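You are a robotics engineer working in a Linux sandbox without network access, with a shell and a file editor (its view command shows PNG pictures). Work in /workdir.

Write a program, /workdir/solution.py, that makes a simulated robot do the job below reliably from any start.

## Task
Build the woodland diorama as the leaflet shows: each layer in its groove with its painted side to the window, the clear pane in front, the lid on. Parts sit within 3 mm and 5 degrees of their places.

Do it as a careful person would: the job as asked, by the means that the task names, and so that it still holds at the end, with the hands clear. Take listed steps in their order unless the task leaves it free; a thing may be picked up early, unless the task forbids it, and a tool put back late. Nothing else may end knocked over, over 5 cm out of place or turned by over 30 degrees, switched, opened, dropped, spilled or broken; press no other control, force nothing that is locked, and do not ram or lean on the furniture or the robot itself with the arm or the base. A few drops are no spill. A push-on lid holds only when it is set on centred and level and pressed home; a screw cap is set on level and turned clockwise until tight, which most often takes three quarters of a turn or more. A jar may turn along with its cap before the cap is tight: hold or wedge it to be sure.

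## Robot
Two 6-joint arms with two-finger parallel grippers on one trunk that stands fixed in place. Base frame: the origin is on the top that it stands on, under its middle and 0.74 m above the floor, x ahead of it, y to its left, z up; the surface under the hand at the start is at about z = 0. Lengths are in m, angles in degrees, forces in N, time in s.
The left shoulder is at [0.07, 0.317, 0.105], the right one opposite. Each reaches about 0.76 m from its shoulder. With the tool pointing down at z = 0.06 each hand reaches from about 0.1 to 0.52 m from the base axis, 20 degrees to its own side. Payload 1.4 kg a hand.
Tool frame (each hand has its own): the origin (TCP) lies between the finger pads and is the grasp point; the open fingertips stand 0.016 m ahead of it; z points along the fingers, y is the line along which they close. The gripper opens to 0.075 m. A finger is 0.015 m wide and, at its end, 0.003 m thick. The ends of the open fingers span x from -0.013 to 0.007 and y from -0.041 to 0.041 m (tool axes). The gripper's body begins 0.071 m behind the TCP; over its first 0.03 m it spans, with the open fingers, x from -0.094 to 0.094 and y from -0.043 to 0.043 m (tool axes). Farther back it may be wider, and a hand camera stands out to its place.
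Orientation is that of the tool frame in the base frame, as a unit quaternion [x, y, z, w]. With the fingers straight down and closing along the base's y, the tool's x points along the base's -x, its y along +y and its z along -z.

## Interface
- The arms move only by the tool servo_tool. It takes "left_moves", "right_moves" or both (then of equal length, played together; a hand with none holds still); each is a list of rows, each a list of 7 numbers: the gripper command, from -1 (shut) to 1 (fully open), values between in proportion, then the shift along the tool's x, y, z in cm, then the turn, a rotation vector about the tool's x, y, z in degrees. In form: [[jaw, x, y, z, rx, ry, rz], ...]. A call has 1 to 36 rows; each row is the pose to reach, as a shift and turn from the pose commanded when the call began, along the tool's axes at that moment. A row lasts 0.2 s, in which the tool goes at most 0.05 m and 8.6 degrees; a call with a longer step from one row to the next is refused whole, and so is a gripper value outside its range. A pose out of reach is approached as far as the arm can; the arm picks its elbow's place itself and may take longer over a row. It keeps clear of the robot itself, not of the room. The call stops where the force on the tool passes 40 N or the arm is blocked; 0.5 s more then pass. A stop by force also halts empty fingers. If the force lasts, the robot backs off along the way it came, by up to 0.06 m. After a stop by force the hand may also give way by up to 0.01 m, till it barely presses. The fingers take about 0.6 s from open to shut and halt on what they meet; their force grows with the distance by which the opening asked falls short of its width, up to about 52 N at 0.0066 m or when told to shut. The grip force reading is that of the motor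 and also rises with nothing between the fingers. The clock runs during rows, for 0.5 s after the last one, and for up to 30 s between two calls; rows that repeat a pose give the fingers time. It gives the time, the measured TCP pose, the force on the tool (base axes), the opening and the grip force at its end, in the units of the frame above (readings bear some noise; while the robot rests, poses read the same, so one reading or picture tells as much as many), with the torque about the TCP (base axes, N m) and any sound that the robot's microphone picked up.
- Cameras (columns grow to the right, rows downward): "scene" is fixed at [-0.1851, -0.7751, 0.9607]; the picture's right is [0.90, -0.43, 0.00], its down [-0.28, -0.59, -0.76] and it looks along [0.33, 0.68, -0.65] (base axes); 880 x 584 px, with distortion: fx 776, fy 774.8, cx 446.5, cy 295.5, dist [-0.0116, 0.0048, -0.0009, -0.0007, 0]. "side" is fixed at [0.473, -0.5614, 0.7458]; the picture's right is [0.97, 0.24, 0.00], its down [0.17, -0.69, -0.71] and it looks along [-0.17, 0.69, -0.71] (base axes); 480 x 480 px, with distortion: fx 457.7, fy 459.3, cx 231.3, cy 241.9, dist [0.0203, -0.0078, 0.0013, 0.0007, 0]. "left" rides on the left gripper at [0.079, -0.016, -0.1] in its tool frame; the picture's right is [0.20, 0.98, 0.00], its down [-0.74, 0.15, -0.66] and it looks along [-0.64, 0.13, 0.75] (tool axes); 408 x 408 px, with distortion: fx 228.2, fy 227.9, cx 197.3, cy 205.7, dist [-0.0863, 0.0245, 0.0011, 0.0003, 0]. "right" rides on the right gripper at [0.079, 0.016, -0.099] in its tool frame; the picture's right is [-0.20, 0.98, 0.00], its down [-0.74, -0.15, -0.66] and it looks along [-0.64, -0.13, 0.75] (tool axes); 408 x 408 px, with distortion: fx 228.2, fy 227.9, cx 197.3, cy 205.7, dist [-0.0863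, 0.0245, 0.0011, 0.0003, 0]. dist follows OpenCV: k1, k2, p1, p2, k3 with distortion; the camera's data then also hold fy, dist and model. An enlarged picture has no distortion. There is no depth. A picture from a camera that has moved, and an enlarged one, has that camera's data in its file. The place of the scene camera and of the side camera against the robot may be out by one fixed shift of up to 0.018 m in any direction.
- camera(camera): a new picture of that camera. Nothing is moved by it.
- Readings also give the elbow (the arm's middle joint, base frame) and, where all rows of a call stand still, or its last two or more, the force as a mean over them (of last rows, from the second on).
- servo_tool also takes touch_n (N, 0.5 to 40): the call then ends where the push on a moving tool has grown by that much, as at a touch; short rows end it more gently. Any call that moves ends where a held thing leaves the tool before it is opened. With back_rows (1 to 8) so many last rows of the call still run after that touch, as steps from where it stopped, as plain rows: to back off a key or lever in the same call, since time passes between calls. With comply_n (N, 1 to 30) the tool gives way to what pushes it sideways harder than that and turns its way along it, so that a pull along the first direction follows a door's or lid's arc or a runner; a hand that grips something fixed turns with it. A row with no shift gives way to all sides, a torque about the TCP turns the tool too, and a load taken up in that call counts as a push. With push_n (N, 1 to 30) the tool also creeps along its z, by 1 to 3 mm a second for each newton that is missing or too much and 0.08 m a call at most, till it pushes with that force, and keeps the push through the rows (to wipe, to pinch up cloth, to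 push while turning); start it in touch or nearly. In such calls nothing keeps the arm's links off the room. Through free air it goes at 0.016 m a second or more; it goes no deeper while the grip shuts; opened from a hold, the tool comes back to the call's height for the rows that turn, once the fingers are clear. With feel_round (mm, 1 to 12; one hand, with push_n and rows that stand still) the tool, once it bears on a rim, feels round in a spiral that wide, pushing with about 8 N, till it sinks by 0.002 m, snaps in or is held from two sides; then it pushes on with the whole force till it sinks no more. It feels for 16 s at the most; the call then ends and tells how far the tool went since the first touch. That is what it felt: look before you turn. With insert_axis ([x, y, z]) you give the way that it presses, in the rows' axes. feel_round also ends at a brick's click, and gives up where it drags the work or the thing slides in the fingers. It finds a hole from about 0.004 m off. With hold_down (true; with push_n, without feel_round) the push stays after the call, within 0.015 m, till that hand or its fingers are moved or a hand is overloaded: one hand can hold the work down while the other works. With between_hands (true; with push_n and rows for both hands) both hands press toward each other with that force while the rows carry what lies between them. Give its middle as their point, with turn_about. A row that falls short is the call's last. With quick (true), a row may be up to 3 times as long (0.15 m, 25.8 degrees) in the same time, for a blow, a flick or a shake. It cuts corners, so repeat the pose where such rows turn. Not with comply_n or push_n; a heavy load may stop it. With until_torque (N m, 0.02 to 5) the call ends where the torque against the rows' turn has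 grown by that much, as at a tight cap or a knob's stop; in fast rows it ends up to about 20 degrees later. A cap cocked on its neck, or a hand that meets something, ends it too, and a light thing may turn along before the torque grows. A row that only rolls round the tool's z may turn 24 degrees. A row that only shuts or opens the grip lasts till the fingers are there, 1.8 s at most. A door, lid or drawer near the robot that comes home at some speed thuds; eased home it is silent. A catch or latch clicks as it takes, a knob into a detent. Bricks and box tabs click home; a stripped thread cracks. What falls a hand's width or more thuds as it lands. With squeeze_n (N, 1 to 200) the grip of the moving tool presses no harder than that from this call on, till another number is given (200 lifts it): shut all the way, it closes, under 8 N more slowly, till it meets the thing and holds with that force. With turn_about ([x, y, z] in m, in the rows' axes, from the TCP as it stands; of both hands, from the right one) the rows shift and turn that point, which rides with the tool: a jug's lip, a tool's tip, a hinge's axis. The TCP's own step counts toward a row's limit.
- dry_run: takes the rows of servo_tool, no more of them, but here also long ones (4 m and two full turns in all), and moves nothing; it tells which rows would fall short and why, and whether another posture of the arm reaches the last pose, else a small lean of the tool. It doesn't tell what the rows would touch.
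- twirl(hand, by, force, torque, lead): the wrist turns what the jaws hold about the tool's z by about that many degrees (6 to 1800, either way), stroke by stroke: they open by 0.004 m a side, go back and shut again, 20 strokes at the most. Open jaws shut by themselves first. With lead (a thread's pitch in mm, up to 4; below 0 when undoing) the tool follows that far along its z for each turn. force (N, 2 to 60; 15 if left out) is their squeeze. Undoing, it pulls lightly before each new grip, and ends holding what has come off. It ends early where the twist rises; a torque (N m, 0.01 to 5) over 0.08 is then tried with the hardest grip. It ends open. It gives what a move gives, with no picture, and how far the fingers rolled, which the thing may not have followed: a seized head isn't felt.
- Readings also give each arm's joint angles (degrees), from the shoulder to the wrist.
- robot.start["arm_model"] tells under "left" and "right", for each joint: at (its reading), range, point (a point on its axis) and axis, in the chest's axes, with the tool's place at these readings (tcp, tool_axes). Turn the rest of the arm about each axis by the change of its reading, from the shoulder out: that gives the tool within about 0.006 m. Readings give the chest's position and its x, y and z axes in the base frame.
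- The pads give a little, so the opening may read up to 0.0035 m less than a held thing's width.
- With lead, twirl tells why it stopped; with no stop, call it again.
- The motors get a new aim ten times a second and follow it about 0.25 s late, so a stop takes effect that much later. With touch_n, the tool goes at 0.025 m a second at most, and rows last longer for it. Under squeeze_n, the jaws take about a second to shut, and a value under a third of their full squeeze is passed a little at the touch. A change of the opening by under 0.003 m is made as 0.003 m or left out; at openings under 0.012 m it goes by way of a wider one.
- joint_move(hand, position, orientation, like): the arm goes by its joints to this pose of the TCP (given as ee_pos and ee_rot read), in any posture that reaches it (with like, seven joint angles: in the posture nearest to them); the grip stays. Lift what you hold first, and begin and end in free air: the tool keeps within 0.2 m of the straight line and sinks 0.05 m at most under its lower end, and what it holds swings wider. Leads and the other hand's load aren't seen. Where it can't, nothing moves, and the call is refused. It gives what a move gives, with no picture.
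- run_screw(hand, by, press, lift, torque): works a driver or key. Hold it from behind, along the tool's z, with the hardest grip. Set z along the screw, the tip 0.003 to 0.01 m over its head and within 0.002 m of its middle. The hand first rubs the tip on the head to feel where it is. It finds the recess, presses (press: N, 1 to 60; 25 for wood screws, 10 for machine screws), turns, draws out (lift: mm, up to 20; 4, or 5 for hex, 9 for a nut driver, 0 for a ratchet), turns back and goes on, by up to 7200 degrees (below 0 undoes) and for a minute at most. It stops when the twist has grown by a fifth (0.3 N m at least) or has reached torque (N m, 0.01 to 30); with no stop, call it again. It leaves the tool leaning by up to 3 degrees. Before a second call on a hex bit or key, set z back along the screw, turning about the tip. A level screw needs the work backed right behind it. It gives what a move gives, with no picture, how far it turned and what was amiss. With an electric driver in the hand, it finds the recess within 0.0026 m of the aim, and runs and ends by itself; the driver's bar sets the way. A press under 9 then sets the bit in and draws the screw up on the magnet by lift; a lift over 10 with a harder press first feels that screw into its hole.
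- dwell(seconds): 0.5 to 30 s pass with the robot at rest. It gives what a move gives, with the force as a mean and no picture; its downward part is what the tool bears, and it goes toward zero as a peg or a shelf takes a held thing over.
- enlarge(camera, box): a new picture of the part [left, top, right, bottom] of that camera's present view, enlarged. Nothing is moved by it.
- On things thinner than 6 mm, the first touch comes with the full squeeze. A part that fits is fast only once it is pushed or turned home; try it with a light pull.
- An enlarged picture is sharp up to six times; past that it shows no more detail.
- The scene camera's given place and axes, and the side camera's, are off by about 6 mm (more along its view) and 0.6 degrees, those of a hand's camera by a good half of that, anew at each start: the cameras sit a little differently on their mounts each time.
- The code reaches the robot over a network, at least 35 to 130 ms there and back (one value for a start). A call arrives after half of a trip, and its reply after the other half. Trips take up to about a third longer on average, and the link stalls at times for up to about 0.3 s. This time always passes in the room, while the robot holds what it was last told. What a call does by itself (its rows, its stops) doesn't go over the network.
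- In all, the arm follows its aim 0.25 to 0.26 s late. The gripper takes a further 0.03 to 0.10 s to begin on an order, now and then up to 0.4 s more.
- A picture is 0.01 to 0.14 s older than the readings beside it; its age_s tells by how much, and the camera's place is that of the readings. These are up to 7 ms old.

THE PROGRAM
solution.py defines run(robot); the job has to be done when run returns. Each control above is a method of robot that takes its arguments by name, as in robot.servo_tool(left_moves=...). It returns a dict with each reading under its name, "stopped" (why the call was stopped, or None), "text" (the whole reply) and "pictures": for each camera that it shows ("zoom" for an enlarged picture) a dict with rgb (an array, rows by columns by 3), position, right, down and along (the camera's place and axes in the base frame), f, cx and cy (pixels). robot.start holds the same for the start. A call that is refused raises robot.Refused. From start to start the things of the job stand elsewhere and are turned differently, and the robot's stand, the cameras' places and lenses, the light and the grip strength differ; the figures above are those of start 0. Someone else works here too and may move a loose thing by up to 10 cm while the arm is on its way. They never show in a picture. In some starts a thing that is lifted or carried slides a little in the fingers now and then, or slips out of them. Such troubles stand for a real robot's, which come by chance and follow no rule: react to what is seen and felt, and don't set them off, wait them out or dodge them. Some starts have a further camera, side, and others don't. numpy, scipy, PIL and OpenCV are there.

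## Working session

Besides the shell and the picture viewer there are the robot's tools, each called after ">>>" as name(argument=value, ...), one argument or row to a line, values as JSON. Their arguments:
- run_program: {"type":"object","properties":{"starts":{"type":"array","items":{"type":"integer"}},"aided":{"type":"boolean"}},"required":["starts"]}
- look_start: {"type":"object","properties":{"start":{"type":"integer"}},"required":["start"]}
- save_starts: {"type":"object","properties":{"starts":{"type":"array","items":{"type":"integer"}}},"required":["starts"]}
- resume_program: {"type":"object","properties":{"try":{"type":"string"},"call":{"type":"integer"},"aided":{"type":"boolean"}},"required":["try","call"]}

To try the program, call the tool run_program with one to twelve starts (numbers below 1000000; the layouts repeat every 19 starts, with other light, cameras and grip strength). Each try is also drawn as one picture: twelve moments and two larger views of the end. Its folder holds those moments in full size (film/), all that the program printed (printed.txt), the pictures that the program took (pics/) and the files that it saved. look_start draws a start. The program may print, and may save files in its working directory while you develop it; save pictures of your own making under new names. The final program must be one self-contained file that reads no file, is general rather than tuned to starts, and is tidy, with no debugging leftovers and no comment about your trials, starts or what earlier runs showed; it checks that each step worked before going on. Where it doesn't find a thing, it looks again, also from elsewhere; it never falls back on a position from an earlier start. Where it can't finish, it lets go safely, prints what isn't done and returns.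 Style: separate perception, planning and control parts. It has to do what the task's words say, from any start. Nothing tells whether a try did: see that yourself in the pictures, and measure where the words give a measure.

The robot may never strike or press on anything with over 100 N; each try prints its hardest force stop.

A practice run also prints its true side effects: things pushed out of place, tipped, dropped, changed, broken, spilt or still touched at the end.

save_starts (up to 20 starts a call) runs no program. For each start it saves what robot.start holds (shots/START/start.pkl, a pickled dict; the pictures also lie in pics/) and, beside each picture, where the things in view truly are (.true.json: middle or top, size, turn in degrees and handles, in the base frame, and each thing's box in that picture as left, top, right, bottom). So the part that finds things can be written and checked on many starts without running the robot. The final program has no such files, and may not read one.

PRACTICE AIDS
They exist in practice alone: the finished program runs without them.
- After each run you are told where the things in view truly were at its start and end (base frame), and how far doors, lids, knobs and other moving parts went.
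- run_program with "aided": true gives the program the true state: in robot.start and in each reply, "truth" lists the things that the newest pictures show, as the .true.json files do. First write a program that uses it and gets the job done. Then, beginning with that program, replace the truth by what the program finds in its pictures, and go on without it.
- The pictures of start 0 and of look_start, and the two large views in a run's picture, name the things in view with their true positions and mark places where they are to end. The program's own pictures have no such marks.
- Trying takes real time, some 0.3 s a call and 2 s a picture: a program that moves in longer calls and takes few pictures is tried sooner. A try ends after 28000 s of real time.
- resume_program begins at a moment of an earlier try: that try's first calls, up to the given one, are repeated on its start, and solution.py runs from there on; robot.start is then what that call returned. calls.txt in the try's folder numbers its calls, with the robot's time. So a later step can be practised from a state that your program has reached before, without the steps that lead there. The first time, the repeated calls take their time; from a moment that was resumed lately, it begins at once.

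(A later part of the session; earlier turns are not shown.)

View /workdir/v/a.png

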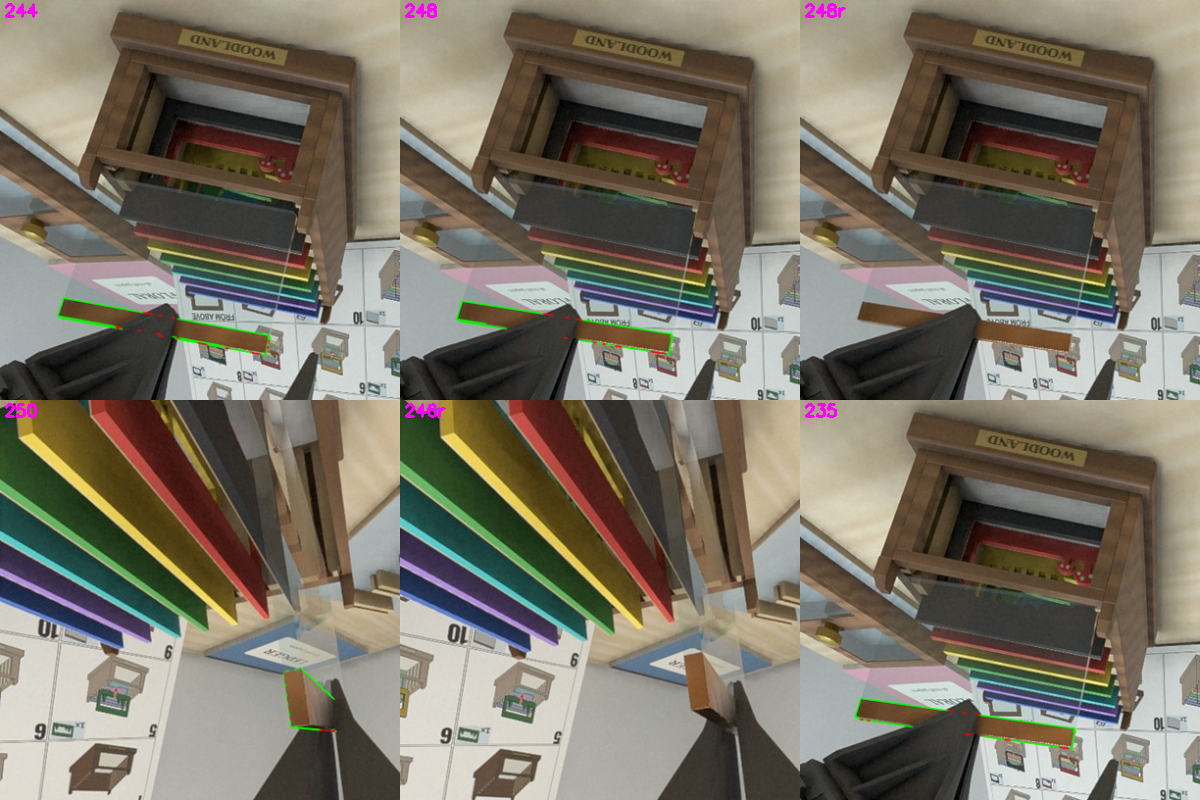

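```bash
cd /workdir && ls && wc -l src/*.py dev/*.py && cat build.sh
```

```text
build.sh
dev
old
pics
runs
shots
solution.py
src
start0
truths.txt
v
   113 src/a_geometry.py
   107 src/b_kin.py
   183 src/c_kit.py
    83 src/d_view.py
   241 src/e_edges.py
   102 src/e_fallen.py
   155 src/f_world.py
   124 src/g_eyes.py
   397 src/h_plan.py
    91 src/i_arms.py
   281 src/j_job.py
    23 dev/ba0.py
    64 dev/ba1.py
    24 dev/ba2.py
    27 dev/cal0.py
    23 dev/cal1.py
    31 dev/col0.py
    42 dev/common.py
    80 dev/debug.py
    11 dev/drops.py
    23 dev/ex1.py
    26 dev/ex2.py
    31 dev/ex3.py
     4 dev/ex4.py
    29 dev/ex5.py
     7 dev/ex6.py
    62 dev/exlib.py
    22 dev/grip1.py
    21 dev/kin0.py
    28 dev/reach.py
    31 dev/reach2.py
     7 dev/show.py
     4 dev/sub.py
    13 dev/t_balls.py
     3 dev/t_cam.py
    21 dev/t_col.py
    15 dev/t_dead.py
    34 dev/t_dry.py
    16 dev/t_dry2.py
    14 dev/t_fall.py
    18 dev/t_find.py
     7 dev/t_jam.py
    18 dev/t_lag.py
    14 dev/t_leaf.py
    26 dev/t_plan.py
    13 dev/t_refit.py
    20 dev/t_tex.py
    10 dev/t_wall.py
    17 dev/t_wb.py
    19 dev/t_why.py
     9 dev/v_clue.py
     9 dev/v_fall.py
    14 dev/x1.py
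    21 dev/x2.py
    29 dev/x3.py
    12 dev/xlib.py
  2869 total
#!/bin/sh
# build.sh [debug]: concatenates src/*.py into solution.py
cd /workdir; cat src/*.py > solution.py
if [ "$1" = debug ]; then cat dev/debug.py $2 >> solution.py; fi
python3 -c "import ast;ast.parse(open('/workdir/solution.py').read())"
```

```bash
cd /workdir && cat src/j_job.py
```

```text
# ======================================================================
# Control: the job, step by step
# ======================================================================

ATTEMPTS, MOST_STRAIN = 7, 0.011
NUDGED = spread((2, 2, 0), (0, 0, 1))


class Job:
    def __init__(self, robot):
        self.world = World(robot.start)
        self.eyes, self.arms = Eyes(robot, self.world), Arms(robot, self.world)
        self.done = []

    def outline(self, name, at=None):
        return apply(self.world.pose(name) if at is None else at, MODELS[name].bounds)

    def nearest_hand(self, name):
        return "left" if self.world.pose(name)[1, 3] > 0 else "right"

    def cameras(self, first):
        return [first, OTHER[first], *self.eyes.fixed]

    def survey(self):
        """Find everything. Seeing it from several postures also tells how the arms are bent."""
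        world, eyes, arms = self.world, self.eyes, self.arms
        for camera in eyes.fixed:
            eyes.take_in(world.cameras[camera])
        for hand in HANDS:
            above = solve_joints(hand, shift(z=0.025) @ world.pose(hand))
            arms.follow(hand, [above, raised(above[0])], BRISK)
        for camera in eyes.fixed:
            eyes.take_in(eyes.whole(camera))
        for y, hand in product((0.2, 0.45, 0.0), HANDS):
            if world.missing or "leaflet" not in world.things:
                patch = corners((0.2, 0.45), SIDE[hand] * y + np.array(both(0.1)), (0, 0.1))
                arms.travel(hand, viewpoint(world, hand, patch, lambda ways: 2 * ways[:, 2]))
                eyes.take_in(eyes.whole(hand))
        if world.missing:
            raise Trouble("not found: " + ", ".join(world.missing))
        glimpses = []
        for hand in HANDS:
            for name in sorted(["case", *SLOTS], key=lambda name: -SIDE[hand] * world.pose(name)[1, 3])[:2]:
                self.point_camera(hand, name)
                view = eyes.whole(hand)
                eyes.take_in(view, name)
                glimpses.append((view, copy.deepcopy(world)))
        for camera, name in product(eyes.fixed, SLOTS):
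            if eyes.marks_in_view(camera, name) > 4 * FEWEST_MARKS:
                view = eyes.close_up(camera, [name] + world.riders(name))
                if eyes.measure(view, name):
                    glimpses.append((view, copy.deepcopy(world)))
        eyes.name_layers(glimpses)

    def point_camera(self, hand, name, slant=0.8):
        world = self.world
        wanted = unit(UP - slant * world.pose(name)[:3, 1])
        points = np.concatenate([self.outline(part) for part in [name] + world.riders(name)])
        self.arms.travel(hand, viewpoint(world, hand, points, lambda ways: 3 * ways @ wanted))

    def views_of(self, name):
        """Pictures from the cameras as they stand, then from elsewhere."""
        world, eyes, near = self.world, self.eyes, self.nearest_hand(name)
        yield from map(eyes.whole, [*eyes.fixed, near, OTHER[near]])
        for slant, hand in product((0.8, 0.1), (near, OTHER[near])):
            if world.riders(hand):
                self.arms.travel(hand, raised(SIDE[hand] * 20))
            else:
                self.point_camera(hand, name, slant)
            yield from map(eyes.whole, [hand, *eyes.fixed])

    def locate(self, name):
        """Make sure where a thing stands, and search for it if it was moved."""
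        self.world.doubt(name, NUDGED)
        if not self.eyes.look([name], self.cameras(self.nearest_hand(name)), fewest_marks=5 * FEWEST_MARKS)[0]:
            self.world.missing.add(name)
            if not any(self.eyes.search(view, name) for view in self.views_of(name)):
                raise Trouble(f"the {name} is not to be found")

    def look_round(self, site):
        """Glimpses of a place on the table from all sides."""
        world, eyes, glimpses = self.world, self.eyes, []
        patch = np.r_[[site], site + corners(both(0.08), both(0.08), (0, 0.06))]
        hands = [hand for hand in HANDS if SIDE[hand] * site[1] > -0.25]
        for hand in HANDS:
            self.arms.travel(hand, raised(SIDE[hand] * 10))
        for camera in eyes.fixed + (hands * 4)[:4]:
            if camera in HANDS:
                earlier = unit([seen.camera_pose(view.camera)[:3, 3] - site for view, seen in glimpses
                                if view.camera in HANDS] + [UP])
                self.arms.travel(camera, viewpoint(world, camera, patch, lambda ways: 6 * ways[:, 2].clip(None, 0.75)
                                                   - 6 * (ways @ earlier.T).max(1).clip(0.6)))
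            view = eyes.whole(camera) if camera in HANDS else eyes.enlarged(camera, site + 2 * (patch - site))
            eyes.take_in(view)
            glimpses.append((view, copy.deepcopy(world)))
        return glimpses

    def holder(self, name):
        parent = self.world.things[name].parent
        return parent if parent in HANDS else None

    def holds(self, hand, name):
        short = handling_of(name).width - self.arms.readings[hand + "_width"]
        return -0.003 < short < 0.0037 and self.arms.readings[hand + "_width"] > 0.0015

    def post_watcher(self, hand, name, tool, postures=()):
        """Put the other hand out of the way, where its camera will see the part go into the case."""
        world = self.world
        entry = world.pose("case") @ SEATS[name] @ shift(z=handling_of(name).seating[-3][0])
        points = np.r_[self.outline(name, entry), self.outline("case")[1::2]]
        track, front = seating_track(world, hand, name, tool), -entry[:3, 1]
        postures = [*postures, *(() if track is None else solve_joints(hand, track[[-1, 0, -3]]))]
        self.arms.travel(OTHER[hand], viewpoint(world, OTHER[hand], points,
                                                lambda ways: 3 * (ways @ front).clip(None, 0.65), postures))

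    def close_on(self, hand, name):
        """Shut the fingers on a part, and make sure that it is between them."""
        world = self.world
        before = world.relative(name, hand)
        self.arms.open_to(hand, 0.0)
        if not self.holds(hand, name):
            raise Trouble(f"the fingers missed the {name}")
        if name == "lid":
            knob = apply(before, (0, 0, KNOB_MIDDLE))
            world.put(name, hand, shift(y=-knob[1]) @ before, spread(2, 3))
        else:
            normal = before[:3, 1]
            flat = twist_to_pose(np.r_[0, 0, 0, np.cross(normal, (0, np.sign(normal[1]), 0))]) @ before
            world.put(name, hand, shift(y=-flat[1, 3]) @ flat, spread((2, 0.3, 2), (0.3, 1, 0.4)))

    def confirm(self, names, cameras, wanted=1):
        for name, seen in zip(names, self.eyes.look(names, cameras, wanted)):
            if not seen:
                raise Trouble(f"the {name} is not where it was expected")

    def pick(self, name):
        """Take a part from its stand. If that fails, the part is left there and the hand withdraws."""
        world, arms, handling = self.world, self.arms, handling_of(name)
        hand, tool = choose_grip(world, name)
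        stand, free = world.things[name], len(handling.lifting) - 1
        group = [stand.parent, name] if stand.parent else [name]
        track = lifting_track(world, hand, name, tool)
        self.post_watcher(hand, name, tool, solve_joints(hand, track[[0, -1]]))
        arms.open_to(hand, handling.wide)
        arms.travel(hand, solve_joints(hand, track[free]))
        world.doubt(group[0], NUDGED)
        self.confirm(group, self.cameras(hand))
        track = lifting_track(world, hand, name, tool)
        try:
            arms.glide(hand, track[free::-1], CAREFUL)
            self.confirm(group, self.cameras(hand))
            track = lifting_track(world, hand, name, tool)
            arms.settle(hand, track[0])
            self.close_on(hand, name)
            arms.glide(hand, track[1:4], GENTLE)
            if arms.strain(hand) > MOST_STRAIN:
                arms.glide(hand, track[2::-1], GENTLE)
                raise Trouble(f"the {name} sticks in its stand")
        except Trouble:
            arms.open_to(hand, handling.wide)
            if self.holder(name):
                world.put(name, *stand, IN_SLOT)
            arms.glide(hand, track[3:free + 1], CAREFUL)
            raise
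        arms.glide(hand, track[4:], CAREFUL)

    def watch(self, name, cameras, beside=(), wanted=2):
        """Measure a held part, which may have slid in the fingers, and the things beside it."""
        self.world.doubt_grip(name)
        self.confirm([*beside, name], cameras, wanted)

    def hand_over(self, name):
        """Pass a layer to the other hand, in the air between the arms."""
        world, arms, giver, wide = self.world, self.arms, self.holder(name), LAYER_HANDLING.wide
        taker = OTHER[giver]
        place, tool = plan_handover(world, giver, name)
        arms.open_to(taker, wide)
        arms.travel(taker, raised(SIDE[taker] * 10))
        arms.travel(giver, solve_joints(giver, place @ world.relative(giver, name)))
        arms.travel(taker, solve_joints(taker, place @ tool @ shift(z=-BACK_OFF)))
        self.watch(name, self.cameras(giver), wanted=3)
        try:
            arms.glide(taker, world.pose(name) @ tool @ shift(z=[-BACK_OFF, 0]), CAREFUL)
            self.watch(name, self.cameras(giver))
            arms.settle(taker, world.pose(name) @ tool)
            self.close_on(taker, name)
        finally:
            empty = OTHER[self.holder(name)]
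            arms.open_to(empty, wide)
            arms.glide(empty, [world.pose(empty) @ shift(z=-BACK_OFF)], CAREFUL)
        arms.travel(giver, raised(SIDE[giver] * 10))

    def way_in(self, hand, name):
        track = seating_track(self.world, hand, name, self.world.relative(hand, name))
        if track is None:
            raise Trouble(f"this grip does not take the {name} to its place")
        return track

    def off_seat(self, name):
        """How far the part's lower corners are from their places, in the case's axes."""
        feet = MODELS[name].feet
        return apply(self.world.relative(name, "case"), feet) - apply(SEATS[name], feet)

    def seat(self, name):
        """Lower a held part into its place under the cameras, and let go."""
        world, arms, hand, handling = self.world, self.arms, self.holder(name), handling_of(name)
        cameras = self.cameras(OTHER[hand])
        self.post_watcher(hand, name, world.relative(hand, name))
        arms.travel(hand, solve_joints(hand, self.way_in(hand, name)[-1]))
        self.post_watcher(hand, name, world.relative(hand, name))
        world.doubt("case", NUDGED)
        self.watch(name, cameras, ["case"])
        arms.glide(hand, self.way_in(hand, name)[:-4:-1], GENTLE)
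        try:
            track = self.way_in(hand, name)
            self.watch(name, cameras, ["case"])
            track = self.way_in(hand, name)
            arms.settle(hand, track[-3], apply(world.relative(name, hand), MODELS[name].feet))
            arms.glide(hand, track[-4:-6:-1], GENTLE)
            self.watch(name, cameras, ["case"])
            if (np.abs(self.off_seat(name)) > (0.004, 0.003, handling.seating[-4][0] - 0.003)).any():
                raise Trouble(f"the {name} caught on the rim")
            track = self.way_in(hand, name)
        except Trouble:
            arms.glide(hand, track[-3:], CAREFUL)
            raise
        arms.glide(hand, track[-6::-1], GENTLE)
        arms.open_to(hand, handling.narrow)
        world.put(name, "case", SEATS[name], spread((0.7, 0.5, 5), (0.5, 1, 0.3)))
        arms.glide(hand, track[1:3], CAREFUL)

    def check_seated(self, name):
        watcher = max(HANDS, key=lambda hand: self.eyes.marks_in_view(hand, name))
        self.confirm(["case", name], self.cameras(watcher), 2)
        if self.off_seat(name)[:, 2].max() > 0.0028:
            raise Trouble(f"the {name} is not home")
        self.world.put(name, "case", SEATS[name], SEATED)

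    def take_stock(self, name):
        """After some trouble, find out anew where things are."""
        hand = self.holder(name)
        if hand and not self.holds(hand, name):
            raise SystemError("dropped")
        for thing in self.world.riders(None):
            if thing == "case" or thing == self.world.things[name].parent:
                self.locate(thing)

    def install(self, name):
        world = self.world
        if world.things[name].parent not in ("case", *HANDS):
            self.pick(name)
        for _ in range(2):
            hand = self.holder(name)
            if hand and name in LAYERS and seating_track(world, hand, name, world.relative(hand, name)) is None:
                self.hand_over(name)
        if self.holder(name):
            self.seat(name)
        self.check_seated(name)

    def build(self):
        self.survey()
        for name in SEATS:
            for attempt in range(ATTEMPTS):
                try:
                    if attempt:
                        self.take_stock(name)
                    self.install(name)
                    self.done.append(name)
                    break
                except Trouble as trouble:
                    print(f"Setback: {trouble}.")
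            else:
                raise Trouble(f"the {name} could not be put in place")
        for hand in HANDS:
            self.arms.travel(hand, raised(SIDE[hand] * 10))


def run(robot):
    Job(robot).build()
```

```bash
cd /workdir && cat src/a_geometry.py src/b_kin.py src/c_kit.py
```

```text
"""Builds the woodland diorama: seven painted layers and a clear pane go into the grooves
of a case, back to front, and the lid goes on top.

Perception fits models of the kit to pictures, and one Kalman filter holds both where the
things are and how the arms and cameras differ from their readings. Planning picks a hand,
a grip and collision-free paths. Control carries them out and checks each step.
"""

import copy
from collections import namedtuple
from functools import lru_cache
from itertools import product

import cv2
import numpy as np
from scipy.optimize import linear_sum_assignment
from scipy.spatial import ConvexHull, cKDTree
from scipy.spatial.transform import Rotation


class Trouble(Exception):
    """A step could not be planned or did not work."""


# ======================================================================
# Geometry. Poses are 4x4 matrices, or stacks of them; lengths are in m,
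# angles in degrees.
# ======================================================================

UP = np.array([0.0, 0.0, 1.0])
RANDOM = np.random.default_rng(0)


def unit(v):
    v = np.asarray(v, float)
    return v / (np.linalg.norm(v, axis=-1, keepdims=True) + 1e-15)


def both(value):
    return -value, value


def pose(position=(0, 0, 0), rotation=np.eye(3)):
    stack = np.broadcast_shapes(np.shape(position)[:-1], np.shape(rotation)[:-2])
    matrix = np.zeros(stack + (4, 4))
    matrix[..., :3, :3], matrix[..., :3, 3], matrix[..., 3, 3] = rotation, position, 1
    return matrix


def shift(x=0.0, y=0.0, z=0.0):
    return pose(np.stack(np.broadcast_arrays(x, y, z), -1))


def turn(axis, degrees):
    c, s = np.cos(np.radians(degrees)), np.sin(np.radians(degrees))
    i, j = {"x": (1, 2), "y": (2, 0), "z": (0, 1)}[axis]
    matrix = np.zeros(np.shape(c) + (4, 4)) + np.eye(4)
    matrix[..., i, i] = matrix[..., j, j] = c
    matrix[..., i, j], matrix[..., j, i] = -s, s
    return matrix


def inverse(matrix):
    return np.linalg.inv(matrix)


def apply(matrix, points):
    points = np.asarray(points, float)
    offset = matrix[..., :3, 3] if points.ndim == 1 else matrix[..., None, :3, 3]
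    return points @ np.swapaxes(matrix[..., :3, :3], -1, -2) + offset


def twist_to_pose(twist):
    """A twist is a shift (m) followed by a rotation vector (rad)."""
    return pose(twist[:3], cv2.Rodrigues(np.array(twist[3:], float))[0])


def pose_to_twist(matrix):
    return np.concatenate([matrix[..., :3, 3], Rotation.from_matrix(matrix[..., :3, :3]).as_rotvec()], -1)


def spread(millimetres, degrees):
    """Standard deviations of a twist."""
    return np.r_[np.ones(3) * millimetres / 1000, np.radians(np.ones(3) * degrees)]


def gap(a, b):
    """Distance and angle between two poses."""
    twist = pose_to_twist(inverse(a) @ b)
    return np.linalg.norm(twist[..., :3], axis=-1), np.degrees(np.linalg.norm(twist[..., 3:], axis=-1))


def blend(a, b, share):
    return a @ twist_to_pose(share * pose_to_twist(inverse(a) @ b))


def on_table(x, y, yaw, z=0.0):
    return shift(x, y, z) @ turn("z", yaw)


def yaw_of(matrix):
    return np.degrees(np.arctan2(matrix[1, 0], matrix[0, 0]))


def ball_row(start, end, radius):
    """Overlapping balls, each as x, y, z and radius, from one point to another."""
    count = int(np.ceil(np.linalg.norm(np.subtract(end, start)) / (1.3 * radius))) + 1
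    return np.c_[np.linspace(start, end, count), np.full(count, radius)]


def move_balls(matrix, balls):
    centres = apply(matrix, balls[:, :3])
    return np.concatenate([centres, np.broadcast_to(balls[:, 3:], centres.shape[:-1] + (1,))], -1)


# ======================================================================
# The arms. Joints: swivel, shoulder, elbow, wrist pitch, yaw and roll.
# ======================================================================

HANDS = ("left", "right")
OTHER = {"left": "right", "right": "left"}
SIDE = {"left": 1, "right": -1}
ARM_FOOT = {hand: np.array([0.06, SIDE[hand] * 0.3, 0.105]) for hand in HANDS}
SHOULDER_OUT, UPPER_ARM, FOREARM, FOREARM_RISE, WRIST_LINK = 0.02, 0.264, 0.245, 0.06, 0.074
WRIST_IN_TOOL = np.array([-0.044, 0.0, -0.1663])
LINKS = (shift(x=SHOULDER_OUT), shift(z=UPPER_ARM), shift(x=FOREARM, z=FOREARM_RISE), shift(x=WRIST_LINK),
         turn("y", 90) @ pose(-WRIST_IN_TOOL))
JOINT_LOW = np.array([-148.0, -88, 2, -88, -88, -118])
JOINT_HIGH = np.array([148.0, 118, 175, 88, 88, 118])
FULL_OPENING, FINGERTIP, PINCH = 0.075, 0.016, 0.008


def arm_frames(hand, joints):
    """Poses of the shoulder, the elbow, the wrist's two bends and the tool."""
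    q = np.moveaxis(np.asarray(joints, float), -1, 0)
    shoulder = pose(ARM_FOOT[hand]) @ turn("z", q[0]) @ LINKS[0] @ turn("y", q[1])
    elbow = shoulder @ LINKS[1] @ turn("y", q[2] - 90)
    pitch = elbow @ LINKS[2] @ turn("y", q[3])
    yaw = pitch @ LINKS[3] @ turn("z", q[4])
    return shoulder, elbow, pitch, yaw, yaw @ turn("x", q[5]) @ LINKS[4]


def tool_pose(hand, joints):
    return arm_frames(hand, joints)[-1]


def solve_joints(hand, tool):
    """Joint angles for a tool pose, whatever their limits; beyond its length the arm is stretched."""
    x, y, z = np.moveaxis(apply(tool, WRIST_IN_TOOL) - ARM_FOOT[hand], -1, 0)
    swivel = np.degrees(np.arctan2(y, x))
    local = turn("z", -swivel) @ tool
    pitch = np.arctan2(-local[..., 2, 2], local[..., 0, 2])
    yaw = np.degrees(np.arcsin(local[..., 1, 2].clip(-1, 1)))
    rest = turn("z", -yaw) @ turn("y", -np.degrees(pitch)) @ local
    roll = np.degrees(np.arctan2(rest[..., 2, 1], rest[..., 1, 1]))
    out, height = np.hypot(x, y) - SHOULDER_OUT - WRIST_LINK * np.cos(pitch), z + WRIST_LINK * np.sin(pitch)
    span, fore = np.hypot(out, height), np.hypot(FOREARM, FOREARM_RISE)
    at_shoulder = np.arccos(np.clip((UPPER_ARM ** 2 + span ** 2 - fore ** 2) / (2 * UPPER_ARM * span), -1, 1))
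    at_elbow = np.arccos(np.clip((UPPER_ARM ** 2 + fore ** 2 - span ** 2) / (2 * UPPER_ARM * fore), -1, 1))
    shoulder = np.degrees(np.arctan2(out, height) - at_shoulder)
    elbow = 180 + np.degrees(np.arctan2(FOREARM_RISE, FOREARM) - at_elbow)
    return np.stack([swivel, shoulder, elbow, np.degrees(pitch) - shoulder - elbow + 90, yaw, roll], -1)


def joint_margin(joints):
    """Degrees left to the nearest joint limit or singular posture."""
    shoulder, fore, wrist = np.moveaxis(np.radians(np.cumsum(joints[..., 1:4], -1)), -1, 0)
    wrist_out = (SHOULDER_OUT + UPPER_ARM * np.sin(shoulder) + FOREARM * np.sin(fore)
                 - FOREARM_RISE * np.cos(fore) + WRIST_LINK * np.sin(wrist))
    singular = np.min([joints[..., 2] - 28, 80 - np.abs(joints[..., 4]), (wrist_out - 0.06) * 300], 0)
    return np.minimum(np.minimum(joints - JOINT_LOW, JOINT_HIGH - joints).min(-1), singular)


def gravity_torques(hand, joints):
    """Roughly what the arm's weight puts on each joint, in N m."""
    frames = arm_frames(hand, joints)
    centres = (0, 0, 0.13), (0.12, 0, 0.055), (0.06, 0, 0.05), (0.04, 0, 0), (-0.04, 0, -0.09)
    weights = 12.0, 9.0, 4.5, 4.0, 7.0
    moments = [weight * apply(frame, centre) for weight, frame, centre in zip(weights, frames, centres)]
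    torques = np.zeros(np.shape(joints))
    for joint, (link, axis) in enumerate([(0, 1), (1, 1), (2, 1), (3, 2), (3, 0)], 1):
        lever = sum(moments[joint - 1:]) - sum(weights[joint - 1:]) * frames[link][..., :3, 3]
        torques[..., joint] = lever[..., 0] * frames[link][..., 1, axis] - lever[..., 1] * frames[link][..., 0, axis]
    return torques


def finger_balls(opening):
    """The fingers are wedges: z, their extent in x, and their thickness."""
    sections = [(0.0145, -0.006, 0.004, 0.003), (0.01, -0.011, 0.005, 0.004), (0.004, -0.016, 0.005, 0.005),
                (-0.004, -0.023, 0.006, 0.007), (-0.012, -0.03, 0.006, 0.009), (-0.021, -0.039, 0.007, 0.013),
                (-0.032, -0.052, 0.009, 0.019), (-0.046, -0.074, 0.012, 0.026), (-0.064, -0.096, 0.014, 0.032)]
    return np.concatenate([
        ball_row((low + size / 2, y, z), (high - size / 2, y, z), size / 2)
        for z, low, high, size in sections for y in both((opening + size) / 2)])


@lru_cache(maxsize=64)
def gripper_balls(hand, opening):
    camera = (0.088, -SIDE[hand] * 0.018, -0.11)
    return np.concatenate(
        [finger_balls(opening), ball_row((-0.044, 0, -0.11), (-0.044, 0, -0.17), 0.039),
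         ball_row((-0.082, -0.02, -0.1), (-0.082, 0.02, -0.1), 0.02),
         ball_row((-0.01, 0, -0.11), camera, 0.016), ball_row(camera, camera, 0.027)]
        + [ball_row((-0.085, y, -0.082), (0.001, y, -0.082), 0.018) for y in (-0.034, 0, 0.034)])


FOOT_BALLS = ball_row((0, 0, -0.07), (0, 0, 0), 0.062)
LINK_BALLS = (np.r_[ball_row((0, 0, 0), (0, 0, 0.21), 0.045), [(0, 0, UPPER_ARM, 0.06)]],
              np.r_[[(0.05, 0, 0.05, 0.058)], ball_row((0.1, 0, FOREARM_RISE), (FOREARM, 0, FOREARM_RISE), 0.044)],
              np.array([(0.03, 0, 0.03, 0.045), (WRIST_LINK, 0, 0.065, 0.045)]))
POLE_BALLS = np.concatenate([ball_row((0, 0, 0.02), (0, 0, 0.08), 0.06), ball_row((-0.01, 0, 0.1), (-0.16, 0, 0.53), 0.035),
                             ball_row((-0.16, 0, 0.58), (-0.1, 0, 0.66), 0.08)])


def arm_balls(hand, joints, carried):
    """Balls round the foot and upper arm, round the forearm and wrist, and what the tool carries."""
    frames = arm_frames(hand, joints)
    upper, fore, wrist = (move_balls(frame, balls) for frame, balls in zip(frames, LINK_BALLS))
    foot = move_balls(pose(ARM_FOOT[hand]) + 0 * frames[0], FOOT_BALLS)
    return np.concatenate([foot, upper], -2), np.concatenate([fore, wrist], -2), move_balls(frames[-1], carried)


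# ======================================================================
# The kit. A thing's x runs along the layers, y from the window to the
# back, z up from its underside.
# ======================================================================

# Materials. BACKGROUND may have any colour, and stands for tinted glass too. SCENERY is
# fine fretwork: it may hide things, and has no known edges.
(BACKGROUND, SCENERY, DARK_WOOD, PALE_WOOD, PLYWOOD, FLOOR, BOARD, PAPER,
 BLUE, PURPLE, TEAL, GREEN, YELLOW, RED, BLACK, COPPER, ANY_PAINT) = range(17)

# The leaflet's order, from the back groove to the front one. The pane has a copper band on top.
LAYERS = {"blue layer": BLUE, "purple layer": PURPLE, "teal layer": TEAL, "green layer": GREEN,
          "yellow layer": YELLOW, "red layer": RED, "black layer": BLACK, "clear pane": COPPER}

GROOVE_PITCH, GROOVE_HALF, RIB_FACE, WALL_INSIDE, WALL_OUTSIDE = 0.02, 0.0026, 0.0598, 0.0659, 0.0738
END_INSIDE, END_OUTSIDE, CASE_FLOOR, GROOVE_BOTTOM, CASE_RIM, POST_TOP = 0.08, 0.0858, 0.02, 0.0215, 0.103, 0.123
LAYER_HALF, LAYER_HEIGHT, LAYER_FACE = 0.065, 0.1, 0.002
BOARD_TOP, HOLDER_TOP = 0.008, 0.028
SLOTS = {"rack": (np.arange(6) - 2.5) * 0.045, "board": np.array([-0.122, -0.08])}
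LID_SKIRT, LID_HEIGHT, KNOB_MIDDLE, KNOB_RADIUS = 0.024, 0.029, 0.045, 0.013
LID_ON_BOARD = shift(y=0.042, z=BOARD_TOP)

# Where each part belongs in the case, in the order of the work.
SEATS = {name: shift(y=(3.5 - k) * GROOVE_PITCH, z=GROOVE_BOTTOM) for k, name in enumerate(LAYERS)}
SEATS["lid"] = shift(z=GROOVE_BOTTOM + LAYER_HEIGHT - LID_SKIRT)

# The lower rim of each layer's window, as x and z in mm, and the boxes (x, x, z, z) that fretwork fills.
SKYLINES = {PURPLE: [(-54, 45.5), (-37, 60), (-22, 48), (-7, 56), (14, 43), (31, 50), (54, 41.5)],
            TEAL: [(-54, 30), (-36, 30), (0, 38), (28, 39.5), (54, 34.5)],
            GREEN: [(-54, 21), (-5, 24), (54, 19)], YELLOW: [(-54, 20), (-10, 17), (54, 17)],
            RED: [(-54, 14.5), (54, 14.5)], BLACK: [(-54, 12.5), (54, 12.5)], ANY_PAINT: [(-54, 12), (54, 12)]}
FRETWORK = {GREEN: [(-50, -9, 20, 61), (28, 53, 19, 57)], YELLOW: [(-12, 54, 15, 33)], RED: [(-47, -2, 14, 36)],
            BLACK: [(-54, -38, 12, 74), (-38, 44, 64, 74), (44, 54, 12, 74)], ANY_PAINT: [(-54, 54, 12, 74)]}
MOON, MOON_RADIUS = np.array([0.0235, 0.0615]), 0.007

# back is the material of the face toward +y, if that differs.
Solid = namedtuple("Solid", "corners material back", defaults=[None])


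def corners(xs, ys, zs):
    return np.array(list(product(xs, ys, zs)), float)


def prism(outline, axis, ends):
    return np.array([np.insert(np.array(point, float), axis, end) for point in outline for end in ends])


def circle(radius):
    angles = np.radians(np.arange(0, 360, 30))
    return radius * np.c_[np.cos(angles), np.sin(angles)]


def block(xs, ys, zs):
    """An obstacle: the pose of its middle and its half sizes."""
    points = corners(xs, ys, zs)
    return pose(points.mean(0)), np.ptp(points, axis=0) / 2


class Model:
    """How a thing looks (convex solids, with marks along their edges) and the blocks that it fills."""

    def __init__(self, solids, blocks, spacing=0.008, lowest_mark=-1.0):
        self.solids, self.blocks = solids, blocks
        everything = np.concatenate([solid.corners for solid in solids])
        self.bounds = corners(*zip(everything.min(0), everything.max(0)))
        self.feet = apply(blocks[0][0], corners(*map(both, blocks[0][1])))[::2]
        self.middle, self.radius = self.bounds.mean(0), np.linalg.norm(np.ptp(everything, axis=0)) / 2
        self.planes = [np.unique(ConvexHull(solid.corners).equations.round(8) + 0.0, axis=0) for solid in solids]
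        self.materials = [np.where(planes[:, 1] > 0.99, solid.back or solid.material, solid.material)
                          for solid, planes in zip(solids, self.planes)]
        marks = []
        for solid, planes in zip(solids, self.planes):
            touching = (np.abs(solid.corners @ planes[:, :3].T + planes[:, 3]) < 1e-6).astype(int)
            for a, b in solid.corners[np.argwhere(np.triu(touching @ touching.T, 1) >= 2)]:
                count = int(np.linalg.norm(b - a) / spacing + 0.8) * (solid.material > SCENERY)
                marks += [np.r_[a + (b - a) * (k + 0.5) / count, unit(b - a)] for k in range(count)]
        marks = np.array([mark for mark in marks if mark[2] > lowest_mark])
        marks = marks[np.unique((marks[:, :3] / 0.0005).round(), axis=0, return_index=True)[1]]
        self.points, self.tangents = marks[:, :3], marks[:, 3:]

    def first_hit(self, eye, rays):
        """The multiple of each ray at which it meets the thing (infinite if it misses), and the material."""
        depth, material = np.full(len(rays), np.inf), np.full(len(rays), BACKGROUND)
        near = np.nonzero(np.linalg.norm(np.cross(unit(rays), self.middle - eye), axis=1) < self.radius)[0]
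        rays = rays[near].T
        for planes, kinds in zip(self.planes, self.materials) if len(near) else ():
            slope = planes[:, :3] @ rays + 1e-12
            cut = -(planes[:, :3] @ eye + planes[:, 3])[:, None] / slope
            entries = np.where(slope < 0, cut, 0)
            entry = entries.max(0)
            hit = (entry < np.where(slope > 0, cut, np.inf).min(0)) & (entry < depth[near])
            depth[near[hit]], material[near[hit]] = entry[hit], kinds[entries[:, hit].argmax(0)]
        return depth, material


def case_model():
    low, front, back = 0.01, (-END_INSIDE, -END_OUTSIDE), (END_INSIDE, END_OUTSIDE)
    solids = [Solid(corners(both(0.08), both(0.092), (0, 0.0192)), DARK_WOOD),
              Solid(corners(both(RIB_FACE), both(END_INSIDE), (low, CASE_FLOOR)), FLOOR),
              Solid(corners(both(WALL_INSIDE), back, (low, CASE_RIM)), DARK_WOOD),
              Solid(corners(both(WALL_INSIDE), front, (low, 0.03)), DARK_WOOD),
              Solid(corners(both(WALL_INSIDE), front, (0.095, CASE_RIM)), DARK_WOOD),
              Solid(corners(both(RIB_FACE), (-0.084, -0.082), (0.029, 0.096)), BACKGROUND)]
    blocks = [block(both(0.08), both(0.092), (0, CASE_FLOOR)),
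              block(both(WALL_OUTSIDE), front, (0, CASE_RIM)), block(both(WALL_OUTSIDE), back, (0, CASE_RIM))]
    for side in both(1):
        wall, rib = (side * WALL_INSIDE, side * WALL_OUTSIDE), (side * RIB_FACE, side * WALL_INSIDE)
        skin, shoulder = side * (RIB_FACE + 0.0001), CASE_RIM - 0.0047
        solids += [Solid(corners(wall, both(END_OUTSIDE), (low, CASE_RIM)), DARK_WOOD),
                   Solid(corners((side * 0.0558, wall[0]), front, (low, CASE_RIM)), DARK_WOOD)]
        blocks.append(block((rib[0], wall[1]), both(END_OUTSIDE), (0, CASE_RIM)))
        for middle in np.arange(-4, 5) * GROOVE_PITCH:
            wide, narrow = (np.clip(middle + np.array(both(half)), -END_INSIDE, END_INSIDE)
                            for half in (GROOVE_PITCH / 2 - GROOVE_HALF, 0.0051))
            # A rib is pale, but its flanks lie in the groove's shadow.
            solids += [Solid(corners((rib[0], skin), wide, (CASE_FLOOR, shoulder)), PALE_WOOD),
                       Solid(corners((skin, rib[1]), wide, (CASE_FLOOR, shoulder)), DARK_WOOD),
                       Solid(np.r_[corners(rib, wide, [shoulder]), corners(rib, narrow, [CASE_RIM])], PALE_WOOD)]
        for end in both(1):
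            post = (end * 0.0778, end * END_OUTSIDE)
            tip = corners((side * 0.0662, side * 0.071), (end * 0.078, end * 0.0828), [POST_TOP])
            solids.append(Solid(np.r_[corners(wall, post, (CASE_RIM, 0.1155)), tip], DARK_WOOD))
            blocks.append(block(wall, post, (0, POST_TOP)))
    return Model(solids, blocks, lowest_mark=0.002)


def layer_model(paint):
    faces, inner, bar = both(LAYER_FACE), 0.054, 0.074
    blocks = [block(both(LAYER_HALF), faces, (0, LAYER_HEIGHT))]
    if paint == COPPER:
        return Model([Solid(corners(both(LAYER_HALF), faces, (0.088, LAYER_HEIGHT)), paint)], blocks, 0.002)
    foot = 0.008 if paint in SKYLINES else LAYER_HEIGHT
    outlines = [[(side * x, z) for side in both(1) for x, z in ((0.062, 0), (LAYER_HALF, 0.003), (LAYER_HALF, foot))]]
    if paint in SKYLINES:
        skyline = np.array(SKYLINES[paint]) / 1000
        outlines += [product(both(LAYER_HALF), (bar, LAYER_HEIGHT))]
        outlines += [product((side * inner, side * LAYER_HALF), (foot, bar)) for side in both(1)]
        outlines += [(a, b, (a[0], foot), (b[0], foot)) for a, b in zip(skyline, skyline[1:])]
        extras = [Solid(corners(box[:2], faces, box[2:]), SCENERY) for box in np.array(FRETWORK.get(paint, [])) / 1000]
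    else:
        extras = [Solid(prism(MOON + circle(MOON_RADIUS), 1, (-LAYER_FACE - 0.0001, 0)), PAPER)]
    return Model([Solid(prism(outline, 1, faces), paint, PLYWOOD) for outline in outlines] + extras, blocks, 0.004)


def stand_model(slots):
    holders = [Solid(corners(both(0.035), (y + side * GROOVE_HALF, y + side * 0.0086), (BOARD_TOP, HOLDER_TOP)),
                     PALE_WOOD) for y in slots for side in both(1)]
    blocks = [block(both(0.035), (y - 0.0086, y + 0.0086), (0, HOLDER_TOP)) for y in slots]
    return Model([Solid(corners(both(0.1), both(0.14), (0, BOARD_TOP)), BOARD)] + holders,
                 [block(both(0.1), both(0.14), (0, BOARD_TOP))] + blocks, lowest_mark=0.006)


def lid_model():
    top = LID_SKIRT, LID_HEIGHT
    solids = [Solid(corners(both(0.061), both(0.009), top), DARK_WOOD),
              Solid(corners(both(0.061), both(0.077), (0.0255, 0.0265)), BACKGROUND),
              Solid(prism(circle(KNOB_RADIUS), 2, (LID_HEIGHT, 0.055)), SCENERY)]
    for side in both(1):
        solids += [Solid(corners((side * 0.0605, side * 0.079), both(0.091), top), DARK_WOOD),
                   Solid(corners(both(0.079), (side * 0.076, side * 0.091), top), DARK_WOOD),
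                   Solid(corners((side * 0.075, side * 0.079), both(0.091), (0, LID_SKIRT)), DARK_WOOD),
                   Solid(corners(both(0.079), (side * 0.087, side * 0.091), (0, LID_SKIRT)), DARK_WOOD)]
    blocks = [block(both(0.079), both(0.091), (0, LID_HEIGHT)), block(both(0.012), both(0.012), (0, 0.055))]
    return Model(solids, blocks, 0.005)


def leaflet_model():
    """A sloping sheet on an easel; the wall stands right behind it."""
    sheet = shift(y=-0.0965) @ turn("x", -27)
    middle, half = block(both(0.215), (0, 0.2), (0, 0.3))
    blocks = [(sheet @ middle, half), block(both(0.215), (0.03, 0.1), (0, 0.265))]
    return Model([Solid(apply(sheet, corners(both(0.21), (0, 0.001), (0, 0.297))), PAPER)], blocks)


MODELS = {"case": case_model(), "lid": lid_model(), "leaflet": leaflet_model(),
          **{name: stand_model(slots) for name, slots in SLOTS.items()},
          **{name: layer_model(paint) for name, paint in LAYERS.items()}}

# Stand-ins for the layers in the slots, until their paints are known.
UNKNOWN_LAYERS = {(stand, slot): shift(y=y, z=BOARD_TOP) for stand in SLOTS for slot, y in enumerate(SLOTS[stand])}
MODELS.update(dict.fromkeys(UNKNOWN_LAYERS, layer_model(ANY_PAINT)))
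```

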